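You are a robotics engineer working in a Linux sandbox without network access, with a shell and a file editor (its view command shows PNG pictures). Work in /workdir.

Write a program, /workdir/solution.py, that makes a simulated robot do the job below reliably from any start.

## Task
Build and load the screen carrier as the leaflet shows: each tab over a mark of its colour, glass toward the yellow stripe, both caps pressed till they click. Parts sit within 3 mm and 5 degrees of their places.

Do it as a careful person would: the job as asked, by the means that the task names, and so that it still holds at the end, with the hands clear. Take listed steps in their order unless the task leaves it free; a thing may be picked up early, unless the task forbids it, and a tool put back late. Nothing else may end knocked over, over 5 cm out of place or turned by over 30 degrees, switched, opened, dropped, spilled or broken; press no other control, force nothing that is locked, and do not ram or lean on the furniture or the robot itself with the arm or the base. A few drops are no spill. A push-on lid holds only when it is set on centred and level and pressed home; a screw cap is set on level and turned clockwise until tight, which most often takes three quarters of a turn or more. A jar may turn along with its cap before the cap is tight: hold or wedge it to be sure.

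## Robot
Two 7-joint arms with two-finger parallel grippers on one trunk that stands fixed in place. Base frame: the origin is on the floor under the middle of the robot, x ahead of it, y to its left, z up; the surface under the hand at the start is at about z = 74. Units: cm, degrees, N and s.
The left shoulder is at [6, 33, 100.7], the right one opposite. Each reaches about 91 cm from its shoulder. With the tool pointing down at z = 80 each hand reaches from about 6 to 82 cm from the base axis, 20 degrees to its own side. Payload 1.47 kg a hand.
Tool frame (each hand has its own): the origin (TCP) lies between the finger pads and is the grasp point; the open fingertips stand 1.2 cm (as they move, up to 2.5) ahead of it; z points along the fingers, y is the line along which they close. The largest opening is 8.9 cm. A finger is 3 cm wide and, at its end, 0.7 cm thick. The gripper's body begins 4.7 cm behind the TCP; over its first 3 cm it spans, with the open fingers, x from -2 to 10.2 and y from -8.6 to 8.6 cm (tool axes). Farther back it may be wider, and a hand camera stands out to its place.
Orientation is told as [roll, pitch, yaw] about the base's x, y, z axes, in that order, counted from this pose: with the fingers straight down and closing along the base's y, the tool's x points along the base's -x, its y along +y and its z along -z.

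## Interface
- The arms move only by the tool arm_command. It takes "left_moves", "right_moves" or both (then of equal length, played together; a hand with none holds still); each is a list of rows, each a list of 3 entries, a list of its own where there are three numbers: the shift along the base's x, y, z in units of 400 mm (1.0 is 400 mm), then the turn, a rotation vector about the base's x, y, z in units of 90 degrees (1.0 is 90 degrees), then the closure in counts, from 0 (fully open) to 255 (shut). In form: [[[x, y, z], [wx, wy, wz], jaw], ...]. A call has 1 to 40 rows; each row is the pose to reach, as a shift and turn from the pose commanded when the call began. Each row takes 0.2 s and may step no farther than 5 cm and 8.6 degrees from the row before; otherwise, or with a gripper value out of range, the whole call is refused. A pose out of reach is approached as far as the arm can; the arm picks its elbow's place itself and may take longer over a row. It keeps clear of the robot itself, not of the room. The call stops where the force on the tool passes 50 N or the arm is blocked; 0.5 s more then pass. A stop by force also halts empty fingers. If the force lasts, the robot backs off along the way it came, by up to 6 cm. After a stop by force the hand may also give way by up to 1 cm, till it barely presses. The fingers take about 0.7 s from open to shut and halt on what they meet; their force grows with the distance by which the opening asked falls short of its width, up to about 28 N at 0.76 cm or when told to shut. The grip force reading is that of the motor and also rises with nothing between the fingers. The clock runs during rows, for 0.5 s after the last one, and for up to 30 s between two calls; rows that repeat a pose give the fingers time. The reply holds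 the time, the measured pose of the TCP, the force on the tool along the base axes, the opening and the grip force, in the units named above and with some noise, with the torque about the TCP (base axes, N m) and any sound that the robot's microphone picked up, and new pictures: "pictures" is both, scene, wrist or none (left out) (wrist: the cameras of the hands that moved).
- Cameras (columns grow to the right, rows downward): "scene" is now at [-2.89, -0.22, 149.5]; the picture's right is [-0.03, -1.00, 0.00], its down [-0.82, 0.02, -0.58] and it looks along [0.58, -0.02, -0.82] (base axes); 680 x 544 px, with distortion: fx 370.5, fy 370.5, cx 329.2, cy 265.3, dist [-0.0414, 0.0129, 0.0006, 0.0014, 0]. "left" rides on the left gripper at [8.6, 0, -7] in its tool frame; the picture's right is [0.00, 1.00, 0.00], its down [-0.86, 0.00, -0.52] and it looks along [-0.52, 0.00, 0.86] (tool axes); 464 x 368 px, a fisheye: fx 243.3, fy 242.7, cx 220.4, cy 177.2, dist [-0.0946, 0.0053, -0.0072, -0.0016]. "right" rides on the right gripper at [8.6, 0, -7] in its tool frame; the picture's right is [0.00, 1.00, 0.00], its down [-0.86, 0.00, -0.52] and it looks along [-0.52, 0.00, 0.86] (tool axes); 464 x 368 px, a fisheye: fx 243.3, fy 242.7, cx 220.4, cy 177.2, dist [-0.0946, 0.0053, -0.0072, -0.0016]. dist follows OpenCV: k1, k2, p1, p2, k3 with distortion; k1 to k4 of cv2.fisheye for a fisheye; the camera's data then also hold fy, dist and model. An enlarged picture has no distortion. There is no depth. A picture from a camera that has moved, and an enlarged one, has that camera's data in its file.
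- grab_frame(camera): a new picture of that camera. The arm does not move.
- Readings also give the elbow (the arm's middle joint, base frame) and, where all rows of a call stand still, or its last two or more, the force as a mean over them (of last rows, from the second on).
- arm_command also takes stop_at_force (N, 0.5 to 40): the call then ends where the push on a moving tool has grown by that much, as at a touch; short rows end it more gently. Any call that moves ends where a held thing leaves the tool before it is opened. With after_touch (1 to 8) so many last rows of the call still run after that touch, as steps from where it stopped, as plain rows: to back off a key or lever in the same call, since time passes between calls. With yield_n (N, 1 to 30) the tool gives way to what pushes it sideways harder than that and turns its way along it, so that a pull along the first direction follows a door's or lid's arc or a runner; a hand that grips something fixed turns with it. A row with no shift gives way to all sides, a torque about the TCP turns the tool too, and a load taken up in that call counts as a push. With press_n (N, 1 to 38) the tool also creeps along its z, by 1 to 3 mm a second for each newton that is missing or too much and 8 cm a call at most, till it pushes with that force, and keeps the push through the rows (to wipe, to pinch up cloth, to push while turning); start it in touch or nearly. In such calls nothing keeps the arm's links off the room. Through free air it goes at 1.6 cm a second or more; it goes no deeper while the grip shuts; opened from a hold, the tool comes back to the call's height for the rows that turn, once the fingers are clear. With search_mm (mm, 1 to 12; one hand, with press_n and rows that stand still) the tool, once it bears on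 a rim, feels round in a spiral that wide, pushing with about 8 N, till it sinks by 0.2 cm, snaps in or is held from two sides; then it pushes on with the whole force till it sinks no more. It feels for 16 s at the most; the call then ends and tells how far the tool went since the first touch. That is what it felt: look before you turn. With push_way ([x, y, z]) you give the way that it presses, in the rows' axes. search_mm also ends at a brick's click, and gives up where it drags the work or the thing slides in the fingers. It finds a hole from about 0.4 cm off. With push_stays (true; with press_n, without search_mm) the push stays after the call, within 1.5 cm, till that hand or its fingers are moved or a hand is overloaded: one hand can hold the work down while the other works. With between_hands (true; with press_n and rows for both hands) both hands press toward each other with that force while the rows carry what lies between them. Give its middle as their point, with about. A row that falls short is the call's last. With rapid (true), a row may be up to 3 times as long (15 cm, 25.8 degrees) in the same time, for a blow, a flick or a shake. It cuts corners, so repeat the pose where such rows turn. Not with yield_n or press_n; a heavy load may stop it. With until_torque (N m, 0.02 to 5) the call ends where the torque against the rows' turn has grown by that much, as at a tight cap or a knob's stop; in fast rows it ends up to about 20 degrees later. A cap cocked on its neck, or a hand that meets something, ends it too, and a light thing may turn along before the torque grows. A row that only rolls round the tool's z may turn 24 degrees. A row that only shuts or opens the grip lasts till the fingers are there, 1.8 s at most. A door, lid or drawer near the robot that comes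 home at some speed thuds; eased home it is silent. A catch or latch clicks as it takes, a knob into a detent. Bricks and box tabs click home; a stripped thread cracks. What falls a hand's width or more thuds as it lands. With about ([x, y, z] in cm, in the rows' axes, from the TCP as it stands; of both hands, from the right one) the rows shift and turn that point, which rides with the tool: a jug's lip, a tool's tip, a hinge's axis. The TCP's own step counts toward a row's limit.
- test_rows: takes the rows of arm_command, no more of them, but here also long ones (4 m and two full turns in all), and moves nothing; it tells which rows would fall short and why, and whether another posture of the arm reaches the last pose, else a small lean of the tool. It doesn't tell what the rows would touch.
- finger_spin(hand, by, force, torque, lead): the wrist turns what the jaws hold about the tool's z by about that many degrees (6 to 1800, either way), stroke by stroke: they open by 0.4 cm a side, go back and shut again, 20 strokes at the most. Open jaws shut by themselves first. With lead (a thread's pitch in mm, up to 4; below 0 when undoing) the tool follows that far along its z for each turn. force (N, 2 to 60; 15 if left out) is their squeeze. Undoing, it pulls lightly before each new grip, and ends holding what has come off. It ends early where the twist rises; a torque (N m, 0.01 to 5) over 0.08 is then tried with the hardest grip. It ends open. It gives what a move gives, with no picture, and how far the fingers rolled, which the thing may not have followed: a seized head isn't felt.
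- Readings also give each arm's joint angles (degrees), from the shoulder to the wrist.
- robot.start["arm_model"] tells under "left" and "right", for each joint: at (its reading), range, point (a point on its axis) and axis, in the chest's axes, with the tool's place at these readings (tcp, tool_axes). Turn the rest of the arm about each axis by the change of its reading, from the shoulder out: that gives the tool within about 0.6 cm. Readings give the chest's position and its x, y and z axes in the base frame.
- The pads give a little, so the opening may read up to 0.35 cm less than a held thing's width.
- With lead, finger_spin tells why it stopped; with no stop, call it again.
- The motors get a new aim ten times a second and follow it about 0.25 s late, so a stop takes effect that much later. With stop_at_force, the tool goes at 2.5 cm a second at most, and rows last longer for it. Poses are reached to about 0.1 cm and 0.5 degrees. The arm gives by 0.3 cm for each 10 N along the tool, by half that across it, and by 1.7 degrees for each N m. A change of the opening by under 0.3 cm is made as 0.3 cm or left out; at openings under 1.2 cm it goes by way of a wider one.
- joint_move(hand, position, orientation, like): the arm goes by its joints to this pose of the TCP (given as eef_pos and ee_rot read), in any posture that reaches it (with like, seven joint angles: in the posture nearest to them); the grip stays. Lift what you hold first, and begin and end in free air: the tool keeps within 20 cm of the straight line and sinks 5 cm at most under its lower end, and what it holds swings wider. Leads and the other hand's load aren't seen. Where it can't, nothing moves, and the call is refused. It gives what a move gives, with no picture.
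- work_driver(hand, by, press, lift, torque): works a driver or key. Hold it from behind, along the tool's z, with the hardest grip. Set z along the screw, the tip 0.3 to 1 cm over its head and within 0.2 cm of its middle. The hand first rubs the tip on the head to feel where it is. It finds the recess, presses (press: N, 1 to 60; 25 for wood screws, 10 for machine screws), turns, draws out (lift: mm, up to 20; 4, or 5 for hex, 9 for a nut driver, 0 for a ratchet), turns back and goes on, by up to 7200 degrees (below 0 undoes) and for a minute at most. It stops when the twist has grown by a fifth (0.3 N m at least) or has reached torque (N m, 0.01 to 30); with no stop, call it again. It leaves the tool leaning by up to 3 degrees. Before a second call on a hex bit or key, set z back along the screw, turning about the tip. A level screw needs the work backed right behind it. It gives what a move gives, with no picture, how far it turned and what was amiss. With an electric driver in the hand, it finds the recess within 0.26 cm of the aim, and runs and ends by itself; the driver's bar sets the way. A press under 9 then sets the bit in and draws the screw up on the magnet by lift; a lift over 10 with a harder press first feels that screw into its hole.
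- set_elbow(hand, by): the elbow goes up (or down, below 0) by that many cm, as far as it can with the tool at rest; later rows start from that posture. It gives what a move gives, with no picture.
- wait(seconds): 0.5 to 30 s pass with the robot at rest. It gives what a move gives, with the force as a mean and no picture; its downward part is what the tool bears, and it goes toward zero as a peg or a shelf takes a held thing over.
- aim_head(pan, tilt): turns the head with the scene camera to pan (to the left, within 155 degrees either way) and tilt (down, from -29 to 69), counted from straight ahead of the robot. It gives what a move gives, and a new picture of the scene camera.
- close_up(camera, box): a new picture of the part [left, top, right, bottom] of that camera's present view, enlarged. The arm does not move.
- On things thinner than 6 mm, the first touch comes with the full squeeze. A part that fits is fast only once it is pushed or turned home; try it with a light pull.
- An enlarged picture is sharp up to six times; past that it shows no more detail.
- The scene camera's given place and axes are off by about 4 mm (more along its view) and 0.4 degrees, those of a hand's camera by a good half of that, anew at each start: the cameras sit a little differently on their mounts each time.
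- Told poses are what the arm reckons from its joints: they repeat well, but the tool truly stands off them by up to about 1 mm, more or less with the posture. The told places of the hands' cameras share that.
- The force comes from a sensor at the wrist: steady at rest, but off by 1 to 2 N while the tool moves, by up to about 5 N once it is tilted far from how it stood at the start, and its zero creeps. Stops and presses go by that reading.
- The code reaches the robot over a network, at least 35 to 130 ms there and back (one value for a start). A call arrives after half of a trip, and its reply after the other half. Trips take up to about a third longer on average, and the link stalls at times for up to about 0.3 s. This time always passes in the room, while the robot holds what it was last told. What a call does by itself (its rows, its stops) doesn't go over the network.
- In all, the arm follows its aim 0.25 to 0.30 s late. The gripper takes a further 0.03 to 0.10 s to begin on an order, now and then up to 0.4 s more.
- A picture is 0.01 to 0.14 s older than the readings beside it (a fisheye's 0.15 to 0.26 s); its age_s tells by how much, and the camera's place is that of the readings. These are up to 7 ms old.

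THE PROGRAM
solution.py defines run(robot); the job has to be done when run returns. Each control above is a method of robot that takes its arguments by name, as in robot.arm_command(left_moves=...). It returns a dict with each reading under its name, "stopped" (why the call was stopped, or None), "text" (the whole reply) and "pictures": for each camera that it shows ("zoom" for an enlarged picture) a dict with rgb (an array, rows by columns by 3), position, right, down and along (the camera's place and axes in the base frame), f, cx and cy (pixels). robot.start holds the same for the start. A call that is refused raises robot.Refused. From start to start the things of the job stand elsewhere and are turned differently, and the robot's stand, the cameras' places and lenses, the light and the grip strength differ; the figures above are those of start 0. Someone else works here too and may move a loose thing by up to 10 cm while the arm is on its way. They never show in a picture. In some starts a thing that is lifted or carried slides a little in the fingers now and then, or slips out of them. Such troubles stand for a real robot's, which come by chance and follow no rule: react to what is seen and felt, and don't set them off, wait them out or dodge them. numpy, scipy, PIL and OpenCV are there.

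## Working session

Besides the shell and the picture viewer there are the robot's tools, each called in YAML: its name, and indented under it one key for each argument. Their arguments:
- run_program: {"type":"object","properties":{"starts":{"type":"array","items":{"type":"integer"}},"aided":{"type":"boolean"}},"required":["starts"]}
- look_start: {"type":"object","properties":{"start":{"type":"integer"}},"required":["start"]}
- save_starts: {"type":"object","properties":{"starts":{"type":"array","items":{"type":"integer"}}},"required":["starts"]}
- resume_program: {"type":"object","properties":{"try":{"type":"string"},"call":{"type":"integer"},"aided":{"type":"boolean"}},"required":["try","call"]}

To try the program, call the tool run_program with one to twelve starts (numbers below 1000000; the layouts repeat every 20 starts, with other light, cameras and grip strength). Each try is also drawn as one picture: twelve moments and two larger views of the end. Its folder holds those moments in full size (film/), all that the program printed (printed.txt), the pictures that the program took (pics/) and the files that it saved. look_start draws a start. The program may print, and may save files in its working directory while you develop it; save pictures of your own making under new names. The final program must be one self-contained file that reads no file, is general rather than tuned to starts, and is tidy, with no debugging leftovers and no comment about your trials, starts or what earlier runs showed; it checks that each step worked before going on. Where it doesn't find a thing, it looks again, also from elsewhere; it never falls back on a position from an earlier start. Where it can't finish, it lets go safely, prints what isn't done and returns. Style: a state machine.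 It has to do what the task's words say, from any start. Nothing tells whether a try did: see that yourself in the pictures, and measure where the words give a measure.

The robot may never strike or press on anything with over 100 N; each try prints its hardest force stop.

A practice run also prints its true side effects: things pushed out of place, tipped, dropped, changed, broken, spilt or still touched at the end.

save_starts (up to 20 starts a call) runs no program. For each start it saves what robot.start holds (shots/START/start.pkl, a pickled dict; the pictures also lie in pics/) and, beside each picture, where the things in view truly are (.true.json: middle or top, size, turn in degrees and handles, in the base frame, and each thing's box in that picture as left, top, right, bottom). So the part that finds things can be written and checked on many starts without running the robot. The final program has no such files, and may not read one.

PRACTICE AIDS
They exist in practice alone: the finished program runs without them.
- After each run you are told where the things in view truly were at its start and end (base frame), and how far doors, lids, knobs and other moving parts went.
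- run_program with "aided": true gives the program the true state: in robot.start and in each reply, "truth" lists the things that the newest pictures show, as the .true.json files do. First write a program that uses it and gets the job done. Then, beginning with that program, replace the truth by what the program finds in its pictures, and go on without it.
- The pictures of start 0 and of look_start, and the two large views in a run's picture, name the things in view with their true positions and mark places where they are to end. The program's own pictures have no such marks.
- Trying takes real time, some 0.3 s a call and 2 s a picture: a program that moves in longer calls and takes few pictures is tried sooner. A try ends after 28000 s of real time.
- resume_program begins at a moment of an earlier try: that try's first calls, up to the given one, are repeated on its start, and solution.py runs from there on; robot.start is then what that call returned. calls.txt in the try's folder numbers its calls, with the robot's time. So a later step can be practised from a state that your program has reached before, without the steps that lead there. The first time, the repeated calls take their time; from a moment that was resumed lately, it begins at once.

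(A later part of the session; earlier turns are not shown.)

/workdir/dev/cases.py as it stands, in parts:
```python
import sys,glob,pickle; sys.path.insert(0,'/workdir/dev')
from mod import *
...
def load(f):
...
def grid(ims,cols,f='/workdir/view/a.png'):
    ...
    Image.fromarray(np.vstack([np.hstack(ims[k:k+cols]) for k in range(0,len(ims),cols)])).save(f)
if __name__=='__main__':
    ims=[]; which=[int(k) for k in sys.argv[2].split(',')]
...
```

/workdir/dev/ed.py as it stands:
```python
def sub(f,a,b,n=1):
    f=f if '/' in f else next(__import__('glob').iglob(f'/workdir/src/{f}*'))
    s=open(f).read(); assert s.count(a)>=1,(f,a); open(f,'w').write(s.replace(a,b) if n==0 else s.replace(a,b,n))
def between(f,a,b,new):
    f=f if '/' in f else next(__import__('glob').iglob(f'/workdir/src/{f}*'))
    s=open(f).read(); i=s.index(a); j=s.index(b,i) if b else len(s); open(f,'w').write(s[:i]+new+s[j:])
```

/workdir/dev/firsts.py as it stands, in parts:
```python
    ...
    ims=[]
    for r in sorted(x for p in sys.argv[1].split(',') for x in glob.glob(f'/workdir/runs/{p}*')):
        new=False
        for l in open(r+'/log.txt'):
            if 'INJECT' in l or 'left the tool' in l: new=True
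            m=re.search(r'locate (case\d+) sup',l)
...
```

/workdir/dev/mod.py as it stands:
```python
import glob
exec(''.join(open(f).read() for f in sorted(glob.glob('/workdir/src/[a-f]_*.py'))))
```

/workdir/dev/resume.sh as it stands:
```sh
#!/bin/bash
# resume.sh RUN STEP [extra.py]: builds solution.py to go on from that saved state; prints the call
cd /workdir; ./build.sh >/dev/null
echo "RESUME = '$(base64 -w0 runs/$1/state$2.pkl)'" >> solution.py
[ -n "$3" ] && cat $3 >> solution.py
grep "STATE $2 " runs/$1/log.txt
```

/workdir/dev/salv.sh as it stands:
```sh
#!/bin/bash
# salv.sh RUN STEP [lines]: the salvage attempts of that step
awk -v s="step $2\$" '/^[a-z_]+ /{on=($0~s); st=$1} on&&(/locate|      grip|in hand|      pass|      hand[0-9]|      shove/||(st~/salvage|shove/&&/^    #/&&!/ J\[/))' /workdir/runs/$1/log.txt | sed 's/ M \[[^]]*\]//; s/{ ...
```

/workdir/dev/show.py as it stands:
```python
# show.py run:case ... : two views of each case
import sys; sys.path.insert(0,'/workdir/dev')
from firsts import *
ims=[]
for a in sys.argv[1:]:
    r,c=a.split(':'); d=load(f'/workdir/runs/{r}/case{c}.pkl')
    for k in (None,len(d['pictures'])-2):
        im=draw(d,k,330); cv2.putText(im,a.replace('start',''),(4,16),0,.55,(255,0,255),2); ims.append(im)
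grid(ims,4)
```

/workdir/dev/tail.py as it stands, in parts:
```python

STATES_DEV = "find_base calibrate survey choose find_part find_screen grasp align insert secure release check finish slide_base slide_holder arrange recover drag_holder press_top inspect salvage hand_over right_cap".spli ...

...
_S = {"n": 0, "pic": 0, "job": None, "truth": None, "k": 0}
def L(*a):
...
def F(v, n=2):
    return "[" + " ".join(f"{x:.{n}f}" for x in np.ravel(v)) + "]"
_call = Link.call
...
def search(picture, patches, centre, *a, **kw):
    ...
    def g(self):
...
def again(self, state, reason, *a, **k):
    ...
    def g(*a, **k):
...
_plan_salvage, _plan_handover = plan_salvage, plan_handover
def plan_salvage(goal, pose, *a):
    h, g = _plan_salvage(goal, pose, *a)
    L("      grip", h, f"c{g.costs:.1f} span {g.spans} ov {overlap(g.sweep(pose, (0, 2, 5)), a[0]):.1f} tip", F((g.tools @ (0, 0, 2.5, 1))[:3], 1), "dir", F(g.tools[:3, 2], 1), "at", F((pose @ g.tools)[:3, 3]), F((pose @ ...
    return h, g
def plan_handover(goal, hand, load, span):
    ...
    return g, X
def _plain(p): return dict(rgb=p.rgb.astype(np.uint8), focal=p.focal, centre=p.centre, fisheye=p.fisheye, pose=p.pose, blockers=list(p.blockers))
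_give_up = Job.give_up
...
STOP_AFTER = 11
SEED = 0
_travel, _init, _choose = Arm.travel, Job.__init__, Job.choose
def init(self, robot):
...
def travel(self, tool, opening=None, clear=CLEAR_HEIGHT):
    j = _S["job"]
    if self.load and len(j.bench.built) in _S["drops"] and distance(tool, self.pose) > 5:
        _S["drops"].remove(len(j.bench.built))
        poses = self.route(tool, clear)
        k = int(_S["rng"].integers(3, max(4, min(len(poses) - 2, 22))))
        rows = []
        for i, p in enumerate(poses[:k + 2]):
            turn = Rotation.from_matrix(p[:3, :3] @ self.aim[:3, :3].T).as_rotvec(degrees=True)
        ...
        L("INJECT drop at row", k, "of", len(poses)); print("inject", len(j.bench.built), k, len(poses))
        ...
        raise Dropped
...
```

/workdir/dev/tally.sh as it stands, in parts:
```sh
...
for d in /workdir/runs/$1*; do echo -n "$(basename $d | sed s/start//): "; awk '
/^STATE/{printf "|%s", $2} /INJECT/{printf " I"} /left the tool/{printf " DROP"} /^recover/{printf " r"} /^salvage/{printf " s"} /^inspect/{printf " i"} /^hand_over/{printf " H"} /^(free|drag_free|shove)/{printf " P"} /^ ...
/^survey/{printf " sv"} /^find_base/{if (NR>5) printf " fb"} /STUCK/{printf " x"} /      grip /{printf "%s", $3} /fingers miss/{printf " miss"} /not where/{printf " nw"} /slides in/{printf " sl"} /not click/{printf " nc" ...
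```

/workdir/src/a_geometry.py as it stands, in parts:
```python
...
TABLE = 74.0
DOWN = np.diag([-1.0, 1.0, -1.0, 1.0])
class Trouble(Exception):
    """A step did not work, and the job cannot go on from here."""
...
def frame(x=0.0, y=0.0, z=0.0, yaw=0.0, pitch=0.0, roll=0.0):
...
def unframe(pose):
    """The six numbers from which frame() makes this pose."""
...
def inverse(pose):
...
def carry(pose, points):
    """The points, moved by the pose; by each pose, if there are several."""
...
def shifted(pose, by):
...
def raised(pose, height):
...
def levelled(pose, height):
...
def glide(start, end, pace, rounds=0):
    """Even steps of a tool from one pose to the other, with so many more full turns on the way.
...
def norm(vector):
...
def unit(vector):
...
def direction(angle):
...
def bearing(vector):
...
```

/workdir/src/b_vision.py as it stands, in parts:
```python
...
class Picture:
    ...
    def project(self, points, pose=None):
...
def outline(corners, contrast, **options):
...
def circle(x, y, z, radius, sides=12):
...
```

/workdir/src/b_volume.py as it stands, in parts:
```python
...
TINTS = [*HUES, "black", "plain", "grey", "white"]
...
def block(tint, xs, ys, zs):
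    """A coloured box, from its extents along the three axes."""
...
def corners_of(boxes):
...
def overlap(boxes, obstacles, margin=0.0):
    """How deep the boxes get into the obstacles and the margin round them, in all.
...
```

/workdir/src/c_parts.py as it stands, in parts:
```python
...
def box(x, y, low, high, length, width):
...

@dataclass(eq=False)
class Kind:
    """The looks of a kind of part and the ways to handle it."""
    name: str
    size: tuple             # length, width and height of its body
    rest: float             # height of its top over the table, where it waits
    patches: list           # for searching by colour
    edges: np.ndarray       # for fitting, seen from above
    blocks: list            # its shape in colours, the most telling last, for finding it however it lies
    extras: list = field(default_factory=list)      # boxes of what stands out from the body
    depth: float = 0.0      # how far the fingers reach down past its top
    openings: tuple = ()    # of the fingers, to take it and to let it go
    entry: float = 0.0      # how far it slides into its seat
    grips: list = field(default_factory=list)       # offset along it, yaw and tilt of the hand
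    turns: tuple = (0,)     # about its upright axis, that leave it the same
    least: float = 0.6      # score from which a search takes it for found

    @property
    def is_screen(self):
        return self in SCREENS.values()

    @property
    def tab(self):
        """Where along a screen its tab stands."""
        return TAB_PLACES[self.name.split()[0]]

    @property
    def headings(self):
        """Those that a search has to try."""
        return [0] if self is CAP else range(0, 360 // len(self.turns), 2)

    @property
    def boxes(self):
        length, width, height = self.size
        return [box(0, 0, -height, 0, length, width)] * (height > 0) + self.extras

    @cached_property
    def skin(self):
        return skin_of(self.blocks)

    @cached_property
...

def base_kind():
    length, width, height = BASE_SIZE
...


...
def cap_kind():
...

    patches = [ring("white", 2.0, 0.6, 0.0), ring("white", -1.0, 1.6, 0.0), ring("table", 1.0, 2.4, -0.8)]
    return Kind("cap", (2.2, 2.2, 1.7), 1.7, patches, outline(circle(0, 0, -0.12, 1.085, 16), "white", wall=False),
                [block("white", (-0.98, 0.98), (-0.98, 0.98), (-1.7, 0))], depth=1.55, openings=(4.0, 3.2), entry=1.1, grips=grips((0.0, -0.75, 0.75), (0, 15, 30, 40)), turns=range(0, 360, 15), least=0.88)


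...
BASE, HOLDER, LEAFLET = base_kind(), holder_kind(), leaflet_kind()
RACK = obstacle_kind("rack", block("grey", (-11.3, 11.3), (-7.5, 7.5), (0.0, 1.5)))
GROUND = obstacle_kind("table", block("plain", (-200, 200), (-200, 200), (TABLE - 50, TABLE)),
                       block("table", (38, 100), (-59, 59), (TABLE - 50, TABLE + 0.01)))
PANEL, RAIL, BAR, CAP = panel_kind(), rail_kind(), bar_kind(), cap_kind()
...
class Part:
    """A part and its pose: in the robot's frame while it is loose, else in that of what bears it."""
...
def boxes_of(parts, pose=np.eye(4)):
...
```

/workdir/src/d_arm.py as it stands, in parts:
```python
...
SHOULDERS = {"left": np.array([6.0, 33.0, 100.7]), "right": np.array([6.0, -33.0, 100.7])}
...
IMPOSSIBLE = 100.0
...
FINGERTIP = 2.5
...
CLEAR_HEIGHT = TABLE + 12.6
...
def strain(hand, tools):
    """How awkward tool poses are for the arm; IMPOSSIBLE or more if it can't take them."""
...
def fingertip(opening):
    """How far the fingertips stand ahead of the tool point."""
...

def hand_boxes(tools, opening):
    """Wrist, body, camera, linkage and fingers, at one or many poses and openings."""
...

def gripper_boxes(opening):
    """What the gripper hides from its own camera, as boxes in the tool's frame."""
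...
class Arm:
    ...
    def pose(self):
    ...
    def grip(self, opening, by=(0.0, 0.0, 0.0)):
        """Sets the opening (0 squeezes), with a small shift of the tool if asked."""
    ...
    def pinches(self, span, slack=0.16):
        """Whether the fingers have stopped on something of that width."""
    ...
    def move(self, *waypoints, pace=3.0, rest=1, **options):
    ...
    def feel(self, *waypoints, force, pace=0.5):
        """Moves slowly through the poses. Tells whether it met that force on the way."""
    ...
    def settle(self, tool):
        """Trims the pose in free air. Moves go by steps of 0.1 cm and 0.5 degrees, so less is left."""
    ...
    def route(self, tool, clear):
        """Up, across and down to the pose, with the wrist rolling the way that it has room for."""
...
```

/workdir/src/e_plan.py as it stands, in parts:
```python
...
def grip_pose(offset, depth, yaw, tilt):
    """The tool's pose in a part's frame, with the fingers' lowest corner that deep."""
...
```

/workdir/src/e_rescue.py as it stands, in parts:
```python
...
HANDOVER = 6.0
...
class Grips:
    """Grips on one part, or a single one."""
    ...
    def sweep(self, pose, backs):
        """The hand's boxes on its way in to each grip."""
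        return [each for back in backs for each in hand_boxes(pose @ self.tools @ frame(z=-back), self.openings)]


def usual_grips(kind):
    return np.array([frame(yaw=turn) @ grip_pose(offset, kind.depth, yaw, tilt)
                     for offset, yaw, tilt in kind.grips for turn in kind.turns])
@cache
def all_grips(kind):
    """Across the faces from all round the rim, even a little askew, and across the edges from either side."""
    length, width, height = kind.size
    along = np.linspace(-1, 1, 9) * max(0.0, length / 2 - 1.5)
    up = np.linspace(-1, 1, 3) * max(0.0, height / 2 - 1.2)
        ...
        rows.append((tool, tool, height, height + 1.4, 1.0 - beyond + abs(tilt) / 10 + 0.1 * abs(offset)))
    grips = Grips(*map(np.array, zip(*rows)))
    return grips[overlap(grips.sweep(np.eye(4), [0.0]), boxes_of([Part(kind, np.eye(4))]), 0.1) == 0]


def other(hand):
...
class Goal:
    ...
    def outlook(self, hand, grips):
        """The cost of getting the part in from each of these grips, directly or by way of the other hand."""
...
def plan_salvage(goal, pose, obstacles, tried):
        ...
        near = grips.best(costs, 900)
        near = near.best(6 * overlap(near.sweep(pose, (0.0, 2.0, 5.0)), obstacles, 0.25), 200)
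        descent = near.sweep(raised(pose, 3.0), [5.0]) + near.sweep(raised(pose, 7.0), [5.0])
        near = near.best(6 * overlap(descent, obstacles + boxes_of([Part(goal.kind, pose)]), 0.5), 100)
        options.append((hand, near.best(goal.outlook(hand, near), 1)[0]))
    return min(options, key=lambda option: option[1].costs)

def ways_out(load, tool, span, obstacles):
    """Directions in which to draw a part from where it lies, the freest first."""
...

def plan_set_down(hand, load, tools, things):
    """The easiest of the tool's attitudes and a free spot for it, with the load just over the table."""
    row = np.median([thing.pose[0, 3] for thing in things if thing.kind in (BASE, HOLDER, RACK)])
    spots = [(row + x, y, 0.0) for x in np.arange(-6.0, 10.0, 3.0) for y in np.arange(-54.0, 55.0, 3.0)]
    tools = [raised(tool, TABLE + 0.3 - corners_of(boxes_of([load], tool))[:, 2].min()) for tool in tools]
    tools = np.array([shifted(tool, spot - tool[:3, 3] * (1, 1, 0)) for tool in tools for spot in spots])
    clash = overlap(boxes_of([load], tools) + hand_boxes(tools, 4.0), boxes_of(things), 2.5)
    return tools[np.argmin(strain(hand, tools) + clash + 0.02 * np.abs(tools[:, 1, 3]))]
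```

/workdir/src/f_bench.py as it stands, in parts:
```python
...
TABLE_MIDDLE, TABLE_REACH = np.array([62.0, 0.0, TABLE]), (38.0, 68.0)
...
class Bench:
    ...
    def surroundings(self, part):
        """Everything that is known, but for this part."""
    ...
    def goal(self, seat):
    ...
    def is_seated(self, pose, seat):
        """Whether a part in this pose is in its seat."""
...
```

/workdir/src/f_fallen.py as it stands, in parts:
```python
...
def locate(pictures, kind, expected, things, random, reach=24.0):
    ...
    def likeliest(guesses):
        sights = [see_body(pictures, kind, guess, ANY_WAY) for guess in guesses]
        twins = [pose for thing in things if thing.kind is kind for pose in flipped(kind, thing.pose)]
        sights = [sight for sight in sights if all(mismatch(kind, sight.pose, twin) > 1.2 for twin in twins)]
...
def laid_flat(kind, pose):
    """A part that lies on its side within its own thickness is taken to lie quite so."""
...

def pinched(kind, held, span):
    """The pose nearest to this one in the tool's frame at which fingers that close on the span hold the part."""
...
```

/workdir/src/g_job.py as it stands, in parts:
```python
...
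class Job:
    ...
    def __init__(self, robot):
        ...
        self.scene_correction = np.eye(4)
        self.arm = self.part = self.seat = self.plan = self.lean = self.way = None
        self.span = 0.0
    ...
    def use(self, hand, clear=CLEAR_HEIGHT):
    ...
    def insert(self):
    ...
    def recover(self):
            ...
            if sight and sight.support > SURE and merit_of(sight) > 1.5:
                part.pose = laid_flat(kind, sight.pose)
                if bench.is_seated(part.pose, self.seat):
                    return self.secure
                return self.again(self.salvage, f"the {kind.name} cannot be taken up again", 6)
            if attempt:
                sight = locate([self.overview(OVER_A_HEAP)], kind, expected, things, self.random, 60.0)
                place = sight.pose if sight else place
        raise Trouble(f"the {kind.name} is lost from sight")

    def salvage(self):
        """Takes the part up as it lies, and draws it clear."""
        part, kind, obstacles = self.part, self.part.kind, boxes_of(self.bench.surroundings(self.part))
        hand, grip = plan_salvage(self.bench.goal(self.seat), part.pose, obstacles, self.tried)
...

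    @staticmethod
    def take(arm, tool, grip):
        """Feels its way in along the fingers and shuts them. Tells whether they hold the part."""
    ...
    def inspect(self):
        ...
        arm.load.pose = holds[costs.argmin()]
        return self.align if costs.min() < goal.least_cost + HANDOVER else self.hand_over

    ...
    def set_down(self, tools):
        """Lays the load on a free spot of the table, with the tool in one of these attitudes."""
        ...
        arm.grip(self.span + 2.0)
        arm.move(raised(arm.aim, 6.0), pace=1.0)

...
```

```bash
cd /workdir && export OMP_NUM_THREADS=1 OPENBLAS_NUM_THREADS=1 && cat > /tmp/e.py <<'E'
import sys; sys.path.insert(0,'/workdir/dev')
from ed import *
sub('e_rescue','''        """The hand's boxes on its way in to each grip."""
        return [each for back in backs for each in hand_boxes(pose @ self.tools @ frame(z=-back), self.openings)]
''','''        """The hand's boxes on its way in to each grip."""
        return [each for back in backs for each in hand_boxes(pose @ self.tools @ frame(z=-back), self.openings)]

    def closed(self, pose):
        return finger_boxes(pose @ self.tools, self.spans)
''')
sub('e_rescue','''    grips = Grips(*map(np.array, zip(*rows)))
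    return''','''    grips = Grips(*map(np.array, zip(*rows)))
    if kind.is_screen:
        grips = grips[overlap(grips.closed(np.eye(4)), [(np.eye(4), *box(kind.tab, 0.0, -1.6, 2.0, 2.9, 2.0))]) == 0]
    return''')
sub('e_rescue','''near.sweep(pose, (0.0, 2.0, 5.0)), obstacles''','''near.sweep(pose, (0.0, 2.0, 5.0)) + near.closed(pose), obstacles''')
between('d_arm','def hand_boxes','def gripper_boxes','''def finger_boxes(tools, opening):
    """The two fingers, at one or many poses and openings."""
    boxes = []
    for side in (-1, 1):
        tips = tools.copy()
        tips[..., :3, 3] += (tools[..., :3, 1].T * side * opening / 2 + tools[..., :3, 2].T * fingertip(opening)).T
        boxes += [(tips, *box(0.0, side * thickness / 2, low, high, 3.0, thickness))
                  for thickness, low, high in ((0.9, -0.6, -0.3), (1.55, -2.0, -0.6), (2.6, -5.5, -2.0))]
    return boxes


def hand_boxes(tools, opening):
    """Wrist, body, camera, linkage and fingers."""
    return [(tools, *box(0.0, 0.0, -28.0, -14.0, 10.0, 10.0)), (tools, *box(0.0, 0.0, -14.0, -6.5, 8.5, 11.0)),
            (tools, *box(7.7, 0.0, -10.0, -4.7, 7.0, 6.0)), (tools, *box(0.0, 0.0, -8.0, -4.0, 4.0, 15.0)),
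            *finger_boxes(tools, opening)]


''')
sub('e_rescue','def ways_out','''@dataclass
class Shove:
    cost: float
    hand: str
    tool: np.ndarray        # where the shut fingers start from
    shift: np.ndarray


def shoves(part, things, tried):
    """For each end of the part and each of some lengths, the freest way to push it so far."""
    (length, _, height), obstacles, body = part.kind.size, boxes_of(things), boxes_of([part])
    nearest = corners_of(boxes_of(each for each in things if each.kind in (BASE, HOLDER, RACK)))[:, 0].min()
    for end, far in itertools.product((-1, 1), (5.0, 9.0, 13.0, 17.0)):
        ahead, options = bearing(-end * part.pose[:3, 0]), []
        spots = carry(part.pose, [(end * length / 2, 0.0, -share * height) for share in (0.25, 0.5, 0.75)])
        tools = np.array([frame(*spot, ahead) @ frame(x=-back) @ grip_pose(0.0, 0.0, yaw, tilt) for spot in spots
                          for back in (1.6, 2.4) for yaw in range(0, 360, 45) for tilt in range(-30, 31, 15)])
        awkward = 10 * overlap(hand_boxes(tools, 0.0), body, 0.3) + 10 * (1 + tools[:, 2, 2])
        awkward += 0.4 * norm(tools[:, :3, 3] + FINGERTIP * tools[:, :3, 2] - spots[1])
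        awkward += sum(8.0 * (norm((tools - tool)[:, :3, 3]) < 4.0) for tool in tried)
        for veer in (-15, 0, 15):
            shift = far * direction(ahead + veer)
            stations = np.array([frame(*each) for each in np.linspace(0.0, shift, 6)])
            jam = overlap(boxes_of([part], stations), obstacles, -0.3)
            path = stations[:, None] @ tools
            costs = awkward + 6 * overlap(hand_boxes(path, 0.0), obstacles, 0.1).max(axis=0)
            costs += 3 * (jam.max() - jam[0]) + abs(veer) / 15 + 0.15 * far
            costs += IMPOSSIBLE * (part.pose[0, 3] + shift[0] < nearest + 3.0 and shift[0] < 0)
            for hand in SHOULDERS:
                total = costs + strain(hand, path[[0, -1]]).max(axis=0)
                options.append(Shove(total.min(), hand, tools[total.argmin()], shift))
        yield min(options, key=lambda shove: shove.cost)


def plan_shove(goal, part, things, tried, limit):
    """A push that brings a hemmed-in part to where it is easier to grip, or None if that costs over the limit."""
    best = None
    for shove in sorted(shoves(part, things, tried), key=lambda shove: shove.cost):
        if shove.cost + HANDOVER < limit:
            cost = shove.cost + plan_salvage(goal, shifted(part.pose, shove.shift), boxes_of(things), [])[1].costs
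            if cost < limit:
                best, limit = replace(shove, cost=cost), cost
    return best


def ways_out''')
sub('f_fallen','if thing.kind is kind for pose','if thing.kind.size == kind.size for pose')
E
python /tmp/e.py && cat > dev/t_shove.py <<'E'
import sys,time,re; sys.path.insert(0,'/workdir/dev')
from cases import *
F=lambda v,n=1:'['+' '.join(f'{x:.{n}f}' for x in np.ravel(v))+']'
def firsts(pats):
    for r in sorted(x for p in pats.split(',') for x in glob.glob(f'/workdir/runs/{p}*')):
        new=False
        for l in open(r+'/log.txt'):
            if 'INJECT' in l or 'left the tool' in l: new=True
            m=re.search(r'locate case(\d+) sup',l)
            if m and new: new=False; yield r.split('/')[-1]+':'+m[1]
if __name__=='__main__':
  for a in [x for a in sys.argv[1:] for x in ([a] if ':' in a else firsts(a))]:
    r,c=a.split(':'); d=load(f'/workdir/runs/{r}/case{c}.pkl'); b=d['bench']; kind=d['kind']
    if d.get('found') is None: continue
    part=Part(kind,laid_flat(kind,d['found'])); things=b.surroundings(None); goal=b.goal(Part(kind,d['seat'][1]))
    t0=time.time(); h,g=plan_salvage(goal,part.pose,boxes_of(things),[]); t1=time.time()
    s=plan_shove(goal,part,things,[],g.costs-3) if g.costs>10 else None
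    print(a.replace('start',''),kind.name[:7],f'c{g.costs:.1f} sp{g.spans}',F((g.tools@(0,0,2.5,1))[:3]),F(g.tools[:3,2]),f'{t1-t0:.0f}s',s and f'SHOVE {s.cost:.1f} {s.hand} {F(unframe(s.tool@DOWN),0)} {F(s.shift,0)} {time.time()-t1:.0f}s' or '')
E
python dev/t_shove.py 031_start60:3 031_start66:1 031_start64:2 031_start62:3 028_start48:1 022_start5:4
```

```text
031_60:3 green s c68.9 sp0.3 [-5.0 -0.3 -1.2] [0.0 -0.4 -0.9] 1s SHOVE 7.4 right [42 -17 80 -87 15 0] [9 0 0] 8s
031_66:1 purple  c49.5 sp0.3 [7.8 0.1 -3.7] [-0.7 -0.3 -0.6] 1s SHOVE 9.9 right [66 -22 78 -88 15 -0] [-13 -0 0] 7s
031_64:2 purple  c83.4 sp0.3 [-7.4 -0.1 -3.7] [0.9 -0.4 -0.3] 1s SHOVE 10.6 right [72 -18 78 -77 15 -0] [-9 -2 0] 7s
031_62:3 purple  c13.7 sp0.3 [-5.0 -0.3 -1.2] [0.0 -0.4 -0.9] 1s 
028_48:1 green s c57.7 sp7.4 [-6.3 -0.0 -3.7] [0.5 -0.9 -0.0] 1s SHOVE 9.4 right [61 -14 79 -173 0 0] [1 -5 0] 5s
022_5:4 cross r c55.2 sp3.5 [-8.5 0.5 -1.8] [0.0 1.0 -0.0] 1s SHOVE 14.8 left [74 9 77 123 15 0] [-9 2 0] 6s
```

```bash
cd /workdir && export OMP_NUM_THREADS=1 OPENBLAS_NUM_THREADS=1 && (python dev/t_shove.py 020,021,022,023 > /tmp/a.txt 2>&1 & python dev/t_shove.py 028,031 > /tmp/b.txt 2>&1; wait); cat /tmp/a.txt /tmp/b.txt | awk '{c=$0; sub(/.* c/,"",c); n++; } /SHOVE|Error|Trace/||/ c(1[0-9]|[2-9][0-9])\./{print} END{print n}'; grep -c . /tmp/a.txt; tail -3 /tmp/a.txt
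```

```text
022_5:1 side pa c15.0 sp1.1 [-6.8 0.3 -5.4] [-0.0 0.4 0.9] 1s SHOVE 10.0 left [72 27 81 -130 -15 0] [-5 1 0] 5s
022_5:3 cross r c38.1 sp0.8 [6.4 0.3 -1.2] [0.0 0.4 -0.9] 1s SHOVE 11.9 left [74 9 78 125 15 0] [-9 2 0] 6s
028_48:1 green s c57.7 sp7.4 [-6.3 -0.0 -3.7] [0.5 -0.9 -0.0] 1s SHOVE 9.4 right [61 -14 79 -173 0 0] [1 -5 0] 5s
031_60:3 green s c68.9 sp0.3 [-5.0 -0.3 -1.2] [0.0 -0.4 -0.9] 1s SHOVE 7.4 right [42 -17 80 -87 15 0] [9 0 0] 7s
031_61:3 green s c10.9 sp7.4 [-3.6 -0.5 -3.7] [-0.3 -1.0 -0.0] 1s 
031_62:3 purple  c13.7 sp0.3 [-5.0 -0.3 -1.2] [0.0 -0.4 -0.9] 1s 
031_66:1 purple  c49.5 sp0.3 [7.8 0.1 -3.7] [-0.7 -0.3 -0.6] 1s SHOVE 9.9 right [66 -22 78 -88 15 -0] [-13 -0 0] 6s
031_67:1 red scr c11.1 sp0.3 [-7.9 0.0 -1.2] [0.8 0.0 -0.6] 1s 
031_67:11 green s c10.2 sp0.3 [-6.7 0.1 -0.4] [0.6 -0.3 -0.7] 1s 
29
8
023_48:1 cross r c1.2 sp0.8 [2.1 0.0 -1.3] [0.0 0.0 -1.0] 1s 
023_48:3 cross r c0.6 sp0.8 [-1.0 0.0 -2.2] [0.0 0.0 -1.0] 1s 
023_49:2 purple  c0.0 sp0.3 [0.0 0.0 -1.7] [0.0 0.0 -1.0] 1s 
```

```bash
cd /workdir && ls runs/*/state12.pkl runs/*/state11.pkl | tr '\n' ' '; python - <<'E'
import json,glob
t=json.load(open(glob.glob('/workdir/shots/*/pics/*scene.true.json')[0]))
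t=t if isinstance(t,list) else t.get('things',t)
for x in t:
    if 'cap' in x['name'] or 'keeper' in x['name']: print(x)
E
cat dev/pic.py
```

```text
runs/028_start40/state11.pkl runs/028_start40/state12.pkl runs/028_start42/state11.pkl runs/028_start42/state12.pkl runs/028_start49/state11.pkl runs/028_start49/state12.pkl runs/028_start51/state11.pkl runs/028_start51/state12.pkl runs/031_start65/state11.pkl runs/031_start67/state11.pkl {'name': 'keeper bar', 'centre': [69.8, 27.5, 74.5], 'size': [2.4, 22.0, 1.0], 'yaw': 110.0, 'tilt': 0, 'foot_top_z': [74.0, 75.0], 'box': [230, 229, 250, 271]}
{'name': 'locking cap', 'centre': [73.0, -44.5, 74.8], 'size': [2.2, 2.2, 1.7], 'yaw': -30.0, 'tilt': 0, 'foot_top_z': [74.0, 75.7], 'box': [420, 229, 426, 235]}
{'name': 'locking cap', 'centre': [44.6, -40.3, 74.8], 'size': [2.2, 2.2, 1.7], 'yaw': 100.0, 'tilt': 0, 'foot_top_z': [74.0, 75.7], 'box': [432, 288, 439, 296]}
# pic.py RUN call,call,.. [cols] [size]: pictures by call number
import sys,glob; sys.path.insert(0,'/workdir/dev')
from PIL import Image, ImageDraw
def rundir(r): return sorted(glob.glob(f'/workdir/runs/{r}*'))[0]
def picfile(run,call):
    calls=[int(l.split()[0]) for l in open(rundir(run)+'/calls.txt') if l.split()[-1] in ('grab_frame','close_up','aim_head')]
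    fs=[f for f in sorted(glob.glob(f"{rundir(run)}/pics/*.png"),key=lambda f:int(f.split('/')[-1].split('_')[0])) if '/000_' not in f]
    return fs[calls.index(call)]
if __name__=='__main__':
    cols=int(sys.argv[3]) if len(sys.argv)>3 else 2; sz=int(sys.argv[4]) if len(sys.argv)>4 else 640
    items=[(x.split(':')[0],int(x.split(':')[1])) if ':' in x else (sys.argv[1],int(x)) for x in sys.argv[2].split(',')]
    ims=[Image.open(picfile(*x)).convert('RGB') for x in items]
    hh=max(int(sz*i.height/max(i.width,i.height)) for i in ims)
    W=Image.new('RGB',(cols*sz,((len(ims)+cols-1)//cols)*hh))
    for k,(x,im) in enumerate(zip(items,ims)):
        s=sz/max(im.size); im=im.resize((int(im.width*s),int(im.height*s)),Image.LANCZOS)
        ImageDraw.Draw(im).text((3,3),str(x[1]),fill=(255,255,0)); W.paste(im,((k%cols)*sz,(k//cols)*hh))
    W.save('/workdir/view/a.png')
```

```bash
cd /workdir && export OMP_NUM_THREADS=1 OPENBLAS_NUM_THREADS=1 && cat > /tmp/e.py <<'E'
import sys; sys.path.insert(0,'/workdir/dev')
from ed import *
sub('c_parts','def base_kind():','''class Drum(Kind):
    """A round part with a hole in its bottom."""

    def rim(self, z, share=1.0):
        return circle(0.0, 0.0, z * self.size[2], share * self.size[0] / 2 - 0.015, 16)

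    @cached_property
    def skin(self):
        samples = [(point, unit(point * (1, 1, 0))) for z in (-0.15, -0.38, -0.62, -0.85) for point in self.rim(z)]
        samples += [(point, (0, 0, 1 + 2 * z)) for z in (0, -1) for share in (0.55, 0.85) for point in self.rim(z, share)]
        return np.array([[*point, *normal, 0.15, TINTS.index(tint)]
                         for tint in ("plain", "white") for point, normal in samples])

    @cached_property
    def contour(self):
        top, bottom = self.rim(0), self.rim(-1)
        sides = [outline([top[k - 1], bottom[k - 1], bottom[k], top[k]], "any", normal=unit(top[k - 1] + top[k]))
                 for k in range(len(top))]
        return np.vstack([outline(top, "any"), outline(bottom[::-1], "any", normal=(0, 0, -1)), *sides,
                          outline(self.rim(-1, 0.33), "white", wall=False, normal=(0, 0, -1))])


def base_kind():''')
sub('c_parts','''    return Kind("cap", (2.2, 2.2, 1.7), 1.7, patches, outline(circle(0, 0, -0.12, 1.085, 16), "white", wall=False),
                [block("white", (-0.98, 0.98), (-0.98, 0.98), (-1.7, 0))], depth=1.55, openings=(4.0, 3.2), entry=1.1, grips=grips((0.0, -0.75, 0.75), (0, 15, 30, 40)), turns=range(0, 360, 15), least=0.88)''',
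'''    return Drum("cap", (2.2, 2.2, 1.7), 1.7, patches, outline(circle(0, 0, -0.12, 1.085, 16), "white", wall=False),
                [block("white", (-0.98, 0.98), (-0.98, 0.98), (-1.7, 0))], depth=1.55, openings=(4.0, 3.2), entry=1.1,
                grips=grips((0.0, -0.75, 0.75), (0, 15, 30, 40)), turns=range(0, 360, 15), least=0.88)''')
sub('e_rescue','''@cache
def all_grips(kind):
    """Across the faces from all round the rim, even a little askew, and across the edges from either side."""
''','''def cap_grips():
    """Across any diameter and from any side, best from its top."""
    rows = []
    for yaw, tilt, offset, depth in itertools.product(range(0, 360, 15), range(-180, 180, 15), (-0.7, 0, 0.7), (0.4, 0.8)):
        tool = frame(0.0, 0.0, -CAP.size[2] / 2, yaw, tilt) @ frame(offset, 0.0, FINGERTIP - depth) @ DOWN
        rows.append((tool, tool, CAP.size[1], CAP.size[1] + 1.5, abs(tilt) / 15 + abs(offset) + 2 * (0.8 - depth)))
    return Grips(*map(np.array, zip(*rows)))


@cache
def all_grips(kind):
    """Across the faces from all round the rim, even a little askew, and across the edges from either side."""
    if kind is CAP:
        return cap_grips()
''')
sub('e_rescue','''options.append((hand, near.best(goal.outlook(hand, near), 1)[0]))''','''options.append((hand, near.best(0.0 if goal.kind is CAP else goal.outlook(hand, near), 1)[0]))''')
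between('e_rescue','def plan_set_down',None,'''def plan_set_down(hand, load, tools, things):
    """The easiest of the tool's attitudes and a free spot for it, with the load just over the table."""
    row = np.median([thing.pose[0, 3] for thing in things if thing.kind in (BASE, HOLDER, RACK)])
    spots = [(row + x, y, 0.0) for x in np.arange(-6.0, 10.0, 3.0) for y in np.arange(-54.0, 55.0, 3.0)]
    tools = [raised(tool, TABLE + 0.3 - corners_of(boxes_of([load], tool))[:, 2].min()) for tool in tools]
    tools = np.array([shifted(tool, spot - tool[:3, 3] * (1, 1, 0)) for tool in tools for spot in spots])
    clash = overlap(boxes_of([load], tools), boxes_of(things), 5.0) + overlap(hand_boxes(tools, 4.0), boxes_of(things), 2.5)
    return tools[np.argmin(strain(hand, tools) + clash + 0.02 * np.abs(tools[:, 1, 3]))]


def righting(load):
    """Attitudes of the tool that hold a cap as nearly upright as the hand can over a table."""
    tool = max((frame(pitch=tilt) @ DOWN for tilt in range(-50, 51, 5)), key=lambda tool: (tool @ load.pose)[2, 2])
    return [frame(yaw=yaw) @ tool for yaw in range(0, 360, 30)]
''')
between('g_job','                part.pose = laid_flat','            if attempt:','''                part.pose = laid_flat(kind, sight.pose)
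                if bench.is_seated(part.pose, self.seat):
                    return self.secure
                if kind is CAP and stands_free(part, things):
                    part.pose = levelled(part.pose, TABLE + kind.rest)
                    return self.again(self.choose, "the cap cannot be put on")
                return self.again(self.salvage, f"the {kind.name} cannot be taken up again", 10)
''')
between('g_job','        part, kind, obstacles = self.part','    @staticmethod','''        part, kind, things = self.part, self.part.kind, self.bench.surroundings(self.part)
        goal, obstacles = self.bench.goal(self.seat), boxes_of(things)
        hand, grip = plan_salvage(goal, part.pose, obstacles, self.tried)
        self.push = kind is not CAP and plan_push(goal, part, things, self.tried, grip.costs + 2.5 * len(self.tried) - 5.0)
        if self.push:
            return self.push_free
        if grip.costs >= IMPOSSIBLE:
            raise Trouble(f"the {kind.name} lies out of reach")
        tool, self.span = part.pose @ grip.tools, grip.spans
        self.tried.append(tool)
        arm = self.approach(hand, tool @ frame(z=-5.0), grip.openings)
        if self.take(arm, tool, grip):
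            arm.load = Part(kind, pinched(kind, inverse(arm.pose) @ part.pose, self.span))
            for way in ways_out(arm.load, arm.pose, self.span, obstacles)[:4]:
                if not arm.feel(shifted(arm.aim, 7.0 * way), force=9.0):
                    self.tried = []
                    return self.stand_cap if kind is CAP else self.inspect
                arm.move(shifted(arm.aim, -0.5 * way))
            part.pose, arm.load = arm.pose @ arm.load.pose, None
        arm.grip(grip.openings)
        arm.feel(arm.aim @ frame(z=-5.0), force=9.0)
        return self.recover

    def approach(self, hand, tool, opening):
        """Brings a hand to a pose near the fallen part, which may stand higher than all else."""
        clear = max(CLEAR_HEIGHT, corners_of(boxes_of([self.part]))[:, 2].max() + 2.0)
        self.use(hand, clear)
        self.arm.travel(tool, opening, clear)
        return self.arm

    def push_free(self):
        """The shut fingers push the part along its length, out of the place that hems it in."""
        push, self.tried = self.push, [self.push.tool]
        arm = self.approach(push.hand, raised(push.tool, 4.0), 0.0)
        arm.settle(arm.aim)
        if arm.feel(raised(push.tool, -0.4), force=3.5, pace=0.4):
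            arm.move(raised(arm.aim, 0.1), rest=0)
        start = arm.pose
        if (start - push.tool)[2, 3] < 1.0:
            arm.feel(shifted(arm.aim, push.shift + unit(push.shift)), force=8.0)
            self.part.pose = shifted(self.part.pose, (arm.pose - start)[:3, 3])
        arm.feel(shifted(arm.aim, -0.6 * unit(push.shift)), raised(arm.aim, 3.0), force=9.0)
        return self.recover

    def stand_cap(self):
        """A cap is set down on the table, as upright as the grip allows, to be taken afresh."""
        self.set_down(righting(self.load))
        return self.recover

''')
sub('g_job','self.arm = self.part = self.seat = self.plan = self.lean = self.way = None','self.arm = self.part = self.seat = self.plan = self.lean = self.way = self.push = None')
sub('g_job','''        return self.align if costs.min() < goal.least_cost + HANDOVER else self.hand_over''','''        return self.align if costs.min() < goal.least_cost + HANDOVER and arm.pinches(self.span) else self.hand_over''')
sub('g_job','''        arm.move(raised(arm.aim, 6.0), pace=1.0)''','''        arm.move(arm.aim @ frame(z=-5.0), pace=1.0)''')
sub('f_fallen','def pinched(','''def stands_free(part, things):
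    """Whether a part stands upright on the table, with room round it."""
    upright = part.pose[2, 2] > 0.9 and abs(part.pose[2, 3] - TABLE - part.kind.rest) < 0.6
    return upright and not overlap(boxes_of([part]), boxes_of(each for each in things if each.kind is not GROUND), 3.0)


def pinched(''')
for a,b in (('class Shove','class Push'),('def shoves','def pushes'),('Shove(','Push('),('plan_shove','plan_push'),('shoves(','pushes('),('shove','push')):
    sub('e_rescue',a,b,0)
sub('/workdir/dev/t_shove.py','plan_shove','plan_push')
sub('/workdir/dev/tail.py','hand_over right_cap"','hand_over stand_cap push_free"')
sub('/workdir/dev/tail.py','def _plain(p)','''_plan_push = plan_push
def plan_push(*a):
    s = _plan_push(*a)
    if s: L("      shove", s.hand, f"c{s.cost:.1f}", F(unframe(s.tool @ DOWN), 1), F(s.shift, 0))
    return s
def _plain(p)''')
sub('/workdir/dev/tail.py','''def plan_salvage(goal, pose, *a):
    h, g = _plan_salvage(goal, pose, *a)
''','''def plan_salvage(goal, pose, *a):
    h, g = _plan_salvage(goal, pose, *a)
    if pose is not _S["job"].part.pose: return h, g
''')
sub('/workdir/dev/tail.py','''        poses = self.route(tool, clear)
''','''        poses = self.route(tool, clear)
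        if TUMBLE: poses = glide(self.aim, raised(self.aim, 5), 3) + glide(raised(self.aim, 5), raised(self.aim, 8) @ frame(pitch=TUMBLE[0]), 3); TUMBLE.append(TUMBLE.pop(0)); poses += poses[-1:] * 3
''')
sub('/workdir/dev/tail.py','''        rows = []
        for i, p''','''        if TUMBLE: k = len(poses) - 2
        rows = []
        for i, p''')
sub('/workdir/dev/tail.py','SEED = 0','SEED = 0\nTUMBLE = []')
sub('/workdir/dev/tally.sh','(free|drag_free|shove)','push_free')
sub('/workdir/dev/salv.sh','st~/salvage|shove/','st~/salvage|push_free|stand_cap/')
E
python /tmp/e.py && cat > /tmp/x.py <<'E'
DROP_STEPS = lambda rng: [12, 12, 13, 13]
STOP_AFTER = 99
TUMBLE = [-75, 60, -60, 75]
E
bash dev/resume.sh 028_start40 12 /tmp/x.py
```

```text
STATE 12 call 223
```

resume_program:
  try: "028_start40"
  call: 223
  aided: true

```text
start 40: the program ran to its end; ended at 925 s after 132 calls; force stops 0; side effects: none; picture: runs/032_start40/film.png
truly, at the start (base frame, cm): carrier base middle [49.6, -5.1, 74.8], turned -83.0 degrees; ribbed side panel middle [45.8, 22.2, 77.8], turned -87.0 degrees; notched cross rail middle [46.2, 15.0, 77.3], turned 3.0 degrees; ribbed side panel middle [46.0, 18.5, 77.8], turned -87.0 degrees; notched cross rail middle [46.4, 11.2, 77.3], turned 3.0 degrees; keeper bar middle [54.6, 35.8, 74.5], turned 98.0 degrees; green-tabbed screen middle [52.2, -28.6, 78.9], turned -91.0 degrees; green-tabbed screen middle [43.5, -28.5, 78.9], turned -91.0 degrees; green-tabbed screen middle [58.0, -28.7, 78.9], turned 89.0 degrees; purple-tabbed screen middle [40.6, -28.5, 79.0], turned -91.0 degrees; purple-tabbed screen middle [49.3, -28.6, 79.0], turned 89.0 degrees; red-tabbed screen middle [46.4, -28.5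, 79.1], turned -91.0 degrees; red-tabbed screen middle [55.1, -28.6, 79.1], turned -91.0 degrees; locking cap middle [59.6, -42.6, 74.8], turned -136.0 degrees; locking cap middle [66.4, -28.7, 74.8], turned 134.0 degrees; slotted screen holder middle [49.3, -28.6, 75.1], turned -91.0 degrees
truly, at the end (base frame, cm): carrier base middle [49.5, -5.1, 74.8], turned -83.0 degrees; ribbed side panel middle [50.5, -13.5, 77.9], turned 97.0 degrees; notched cross rail middle [40.1, -6.5, 82.6], turned -83.0 degrees; ribbed side panel middle [48.5, 3.0, 77.9], turned -83.0 degrees; notched cross rail middle [58.9, -4.2, 82.6], turned 97.0 degrees; keeper bar middle [49.6, -5.4, 83.7], turned -83.0 degrees; green-tabbed screen middle [44.7, -5.9, 79.9], turned -83.0 degrees; green-tabbed screen middle [42.3, -6.1, 79.9], turned -83.0 degrees; green-tabbed screen middle [47.1, -5.6, 79.9], turned -83.0 degrees; purple-tabbed screen middle [49.5, -5.3, 80.0], turned -83.0 degrees; purple-tabbed screen middle [51.9, -5.0, 80.0], turned -83.0 degrees; red-tabbed screen middle [54.3, -4.7, 80.1], turned -83.0 degrees; red-tabbed screen middle [56.7, -4.4, 80.1], turned -83.0 degrees; locking cap middle [36.2, -56.7, 75.1], turned 136.0 degrees; locking cap middle [66.4, -28.7, 74.8], turned 134.0 degrees; slotted screen holder middle [49.3, -28.6, 75.1], turned -91.0 degrees
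inject 12 13 15
again: 12 the cap cannot be taken up again
inject 12 11 13
again: 12 the cap cannot be taken up again
Stopped because the cap is lost from sight. Not done: cap, cap
```

```bash
cd /workdir && export OMP_NUM_THREADS=1 OPENBLAS_NUM_THREADS=1 && bash dev/tally.sh 032; bash dev/salv.sh 032_start40 12 30; grep -n "INJECT" -A1 runs/032_start40/log.txt | cut -c1-140; python dev/show.py 032_start40:1 032_start40:2 032_start40:3 032_start40:4
```

```text
032_40: |12 I r sc5.8 U I r sc8.6 r GIVE UP the cap is lost from sight
 locate case1 sup 0.60 of 176 at [51.9 -43.4 75.8 -133.5 43.3 51.0] truth [0.11 -0.49 -0.02] tilt 86 own 63
 locate case2 sup 0.50 of 524 at [52.3 -44.2 75.0 -19.0 37.3 89.7] truth [-0.11 0.11 -0.22] tilt 86 own 90
 grip right c5.8 span 2.2 ov 0.0 tip [-0.0 0.0 -1.7] dir [0.4 -0.7 -0.5] at [52.67 -43.92 77.11] [0.1 0.5 -0.9]
 #253 r n2 [52.66 -44.08 77.26] [-8.7 29.7 -113.2] F [0.4 -0.5 -1.1] o 2.2 
 locate case3 sup 0.53 of 81 at [80.8 -50.4 78.3 7.3 58.1 17.9] truth [-3.14 18.66 -17.43] tilt 0 own 60
 locate case4 sup 0.45 of 53 at [56.1 -7.5 82.1 109.7 20.5 -175.8] truth [-19.37 3.63 15.67] tilt 0 own 159
 locate case5 sup 0.65 of 40 at [70.1 -43.1 86.6 154.8 38.5 -88.4] truth [14.78 2.99 -10.71] tilt 0 own 89
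 locate case6 sup 0.52 of 307 at [82.7 -50.4 76.6 83.4 2.2 172.5] truth [19.74 -18.62 -0.58] tilt 0 own 172
 locate case7 sup 0.73 of 63 at [67.2 -40.8 89.6 61.9 0.4 110.9] truth [10.40 -16.05 0.08] tilt 0 own 111
 locate case8 sup 0.57 of 402 at [82.5 -50.3 76.4 143.5 0.1 179.8] truth [25.82 7.74 2.48] tilt 0 own 180
 grip right c8.6 span 2.2 ov 0.0 tip [-0.7 -0.4 -0.6] dir [-0.8 -0.5 0.3] at [81.88 -48.79 77.72] [0.4 -0.9 -0.3]
 #301 r n1 [79.94 -44.33 79.07] [-0.5 74.8 113.0] F [3.6 0.0 -4.1] o 3.69 
 #303 r n2 [81.00 -46.94 78.34] [-0.6 74.8 112.9] F [4.0 0.3 -4.3] o 3.69 
 locate case9 sup 0.48 of 253 at [83.8 -52.4 75.1 90.4 18.7 80.9] truth [22.69 10.03 -15.02] tilt 0 own 81
 locate case10 sup 0 of 0 at [58.8 -4.2 86.0 7.0 0.0 0.0] truth [4.56 -25.20 -10.35] tilt 0 own 0
 locate case11 sup 0.70 of 84 at [82.5 -50.3 76.5 147.1 7.8 90.1] truth [25.27 1.73 10.20] tilt 0 own 90
 locate case12 sup 0 of 0 at [58.8 -4.2 86.0 7.0 0.0 0.0] truth [4.56 -25.20 -10.35] tilt 0 own 0
 locate case13 sup 0.60 of 67 at [82.6 -50.4 76.5 142.3 -2.0 177.3] truth [26.00 7.15 3.84] tilt 0 own 177
 locate case14 sup 0.60 of 30 at [71.1 -28.9 88.3 161.5 12.6 -108.1] truth [7.37 11.16 5.83] tilt 0 own 108
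 locate case15 sup 0.76 of 84 at [83.9 -53.0 75.6 150.3 32.9 -92.2] truth [23.31 -13.68 -12.15] tilt 0 own 92
18:INJECT drop at row 13 of 15
19-    #233 t436 r n15 [59.50 -42.69 86.68] [0.3 -75.1 59.8] F [4.5 -1.9 -4.6] M [0.65 -0.16 0.68] o 3.13 J[-27 34 -9 110 81 85 36]    ['hea
--
40:INJECT drop at row 11 of 13
41-    #255 t533 r n13 [52.67 -44.02 92.22] [-88.4 83.0 162.8] F [5.2 -1.7 -6.0] M [0.85 -0.29 0.81] o 3.16 J[-40 36 -4 108 71 106 -140]    
```

View /workdir/view/a.png

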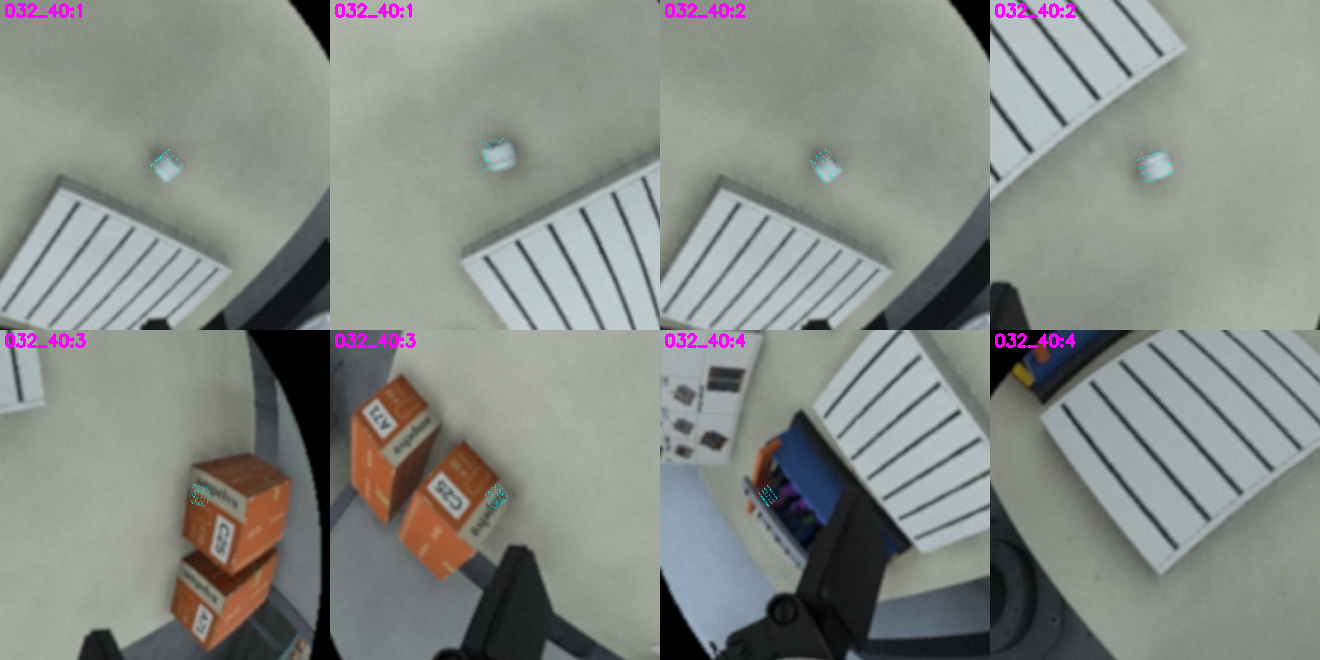

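```bash
cd /workdir && export OMP_NUM_THREADS=1 OPENBLAS_NUM_THREADS=1 && cat > /tmp/t.py <<'E'
import sys; sys.path.insert(0,'/workdir/dev')
from cases import *
ims=[]
for c in (5,7):
    d=load(f'/workdir/runs/032_start40/case{c}.pkl'); p=d['pictures'][0]
    for rest in (1.7,):
        print([(round(s,2),unframe(q)[:2].round(1).tolist()) for s,q in search(p,CAP.patches,TABLE_MIDDLE+(0,0,rest),TABLE_REACH,[0],0.2,6,(2.2,2.5),0.3)])
x,y=p.project(np.array([36.2,-56.7,75.1])).astype(int); print(p.rgb.shape,x,y)
ims=[cv2.resize(p.rgb.astype(np.uint8),None,fx=1000/p.rgb.shape[1],fy=1000/p.rgb.shape[1],interpolation=cv2.INTER_AREA)]
h=ims[0].shape[0]
ims[0]=np.hstack([ims[0],cv2.resize(p.rgb[y-30:y+30,x-30:x+30].astype(np.uint8),(h,h),interpolation=cv2.INTER_CUBIC)])
grid(ims,1)
E
python /tmp/t.py
```

```text
[(1.03, [66.2, -28.8]), (1.0, [36.0, -57.2]), (0.74, [59.6, -20.8]), (0.71, [59.4, -36.8]), (0.69, [39.6, -20.6]), (0.69, [39.4, -37.0])]
[(1.03, [66.2, -28.8]), (0.99, [36.0, -57.2]), (0.73, [59.6, -20.8]), (0.71, [59.4, -36.8]), (0.69, [39.4, -37.0]), (0.69, [39.6, -20.6])]
(545, 1599, 3) 1405 462
```

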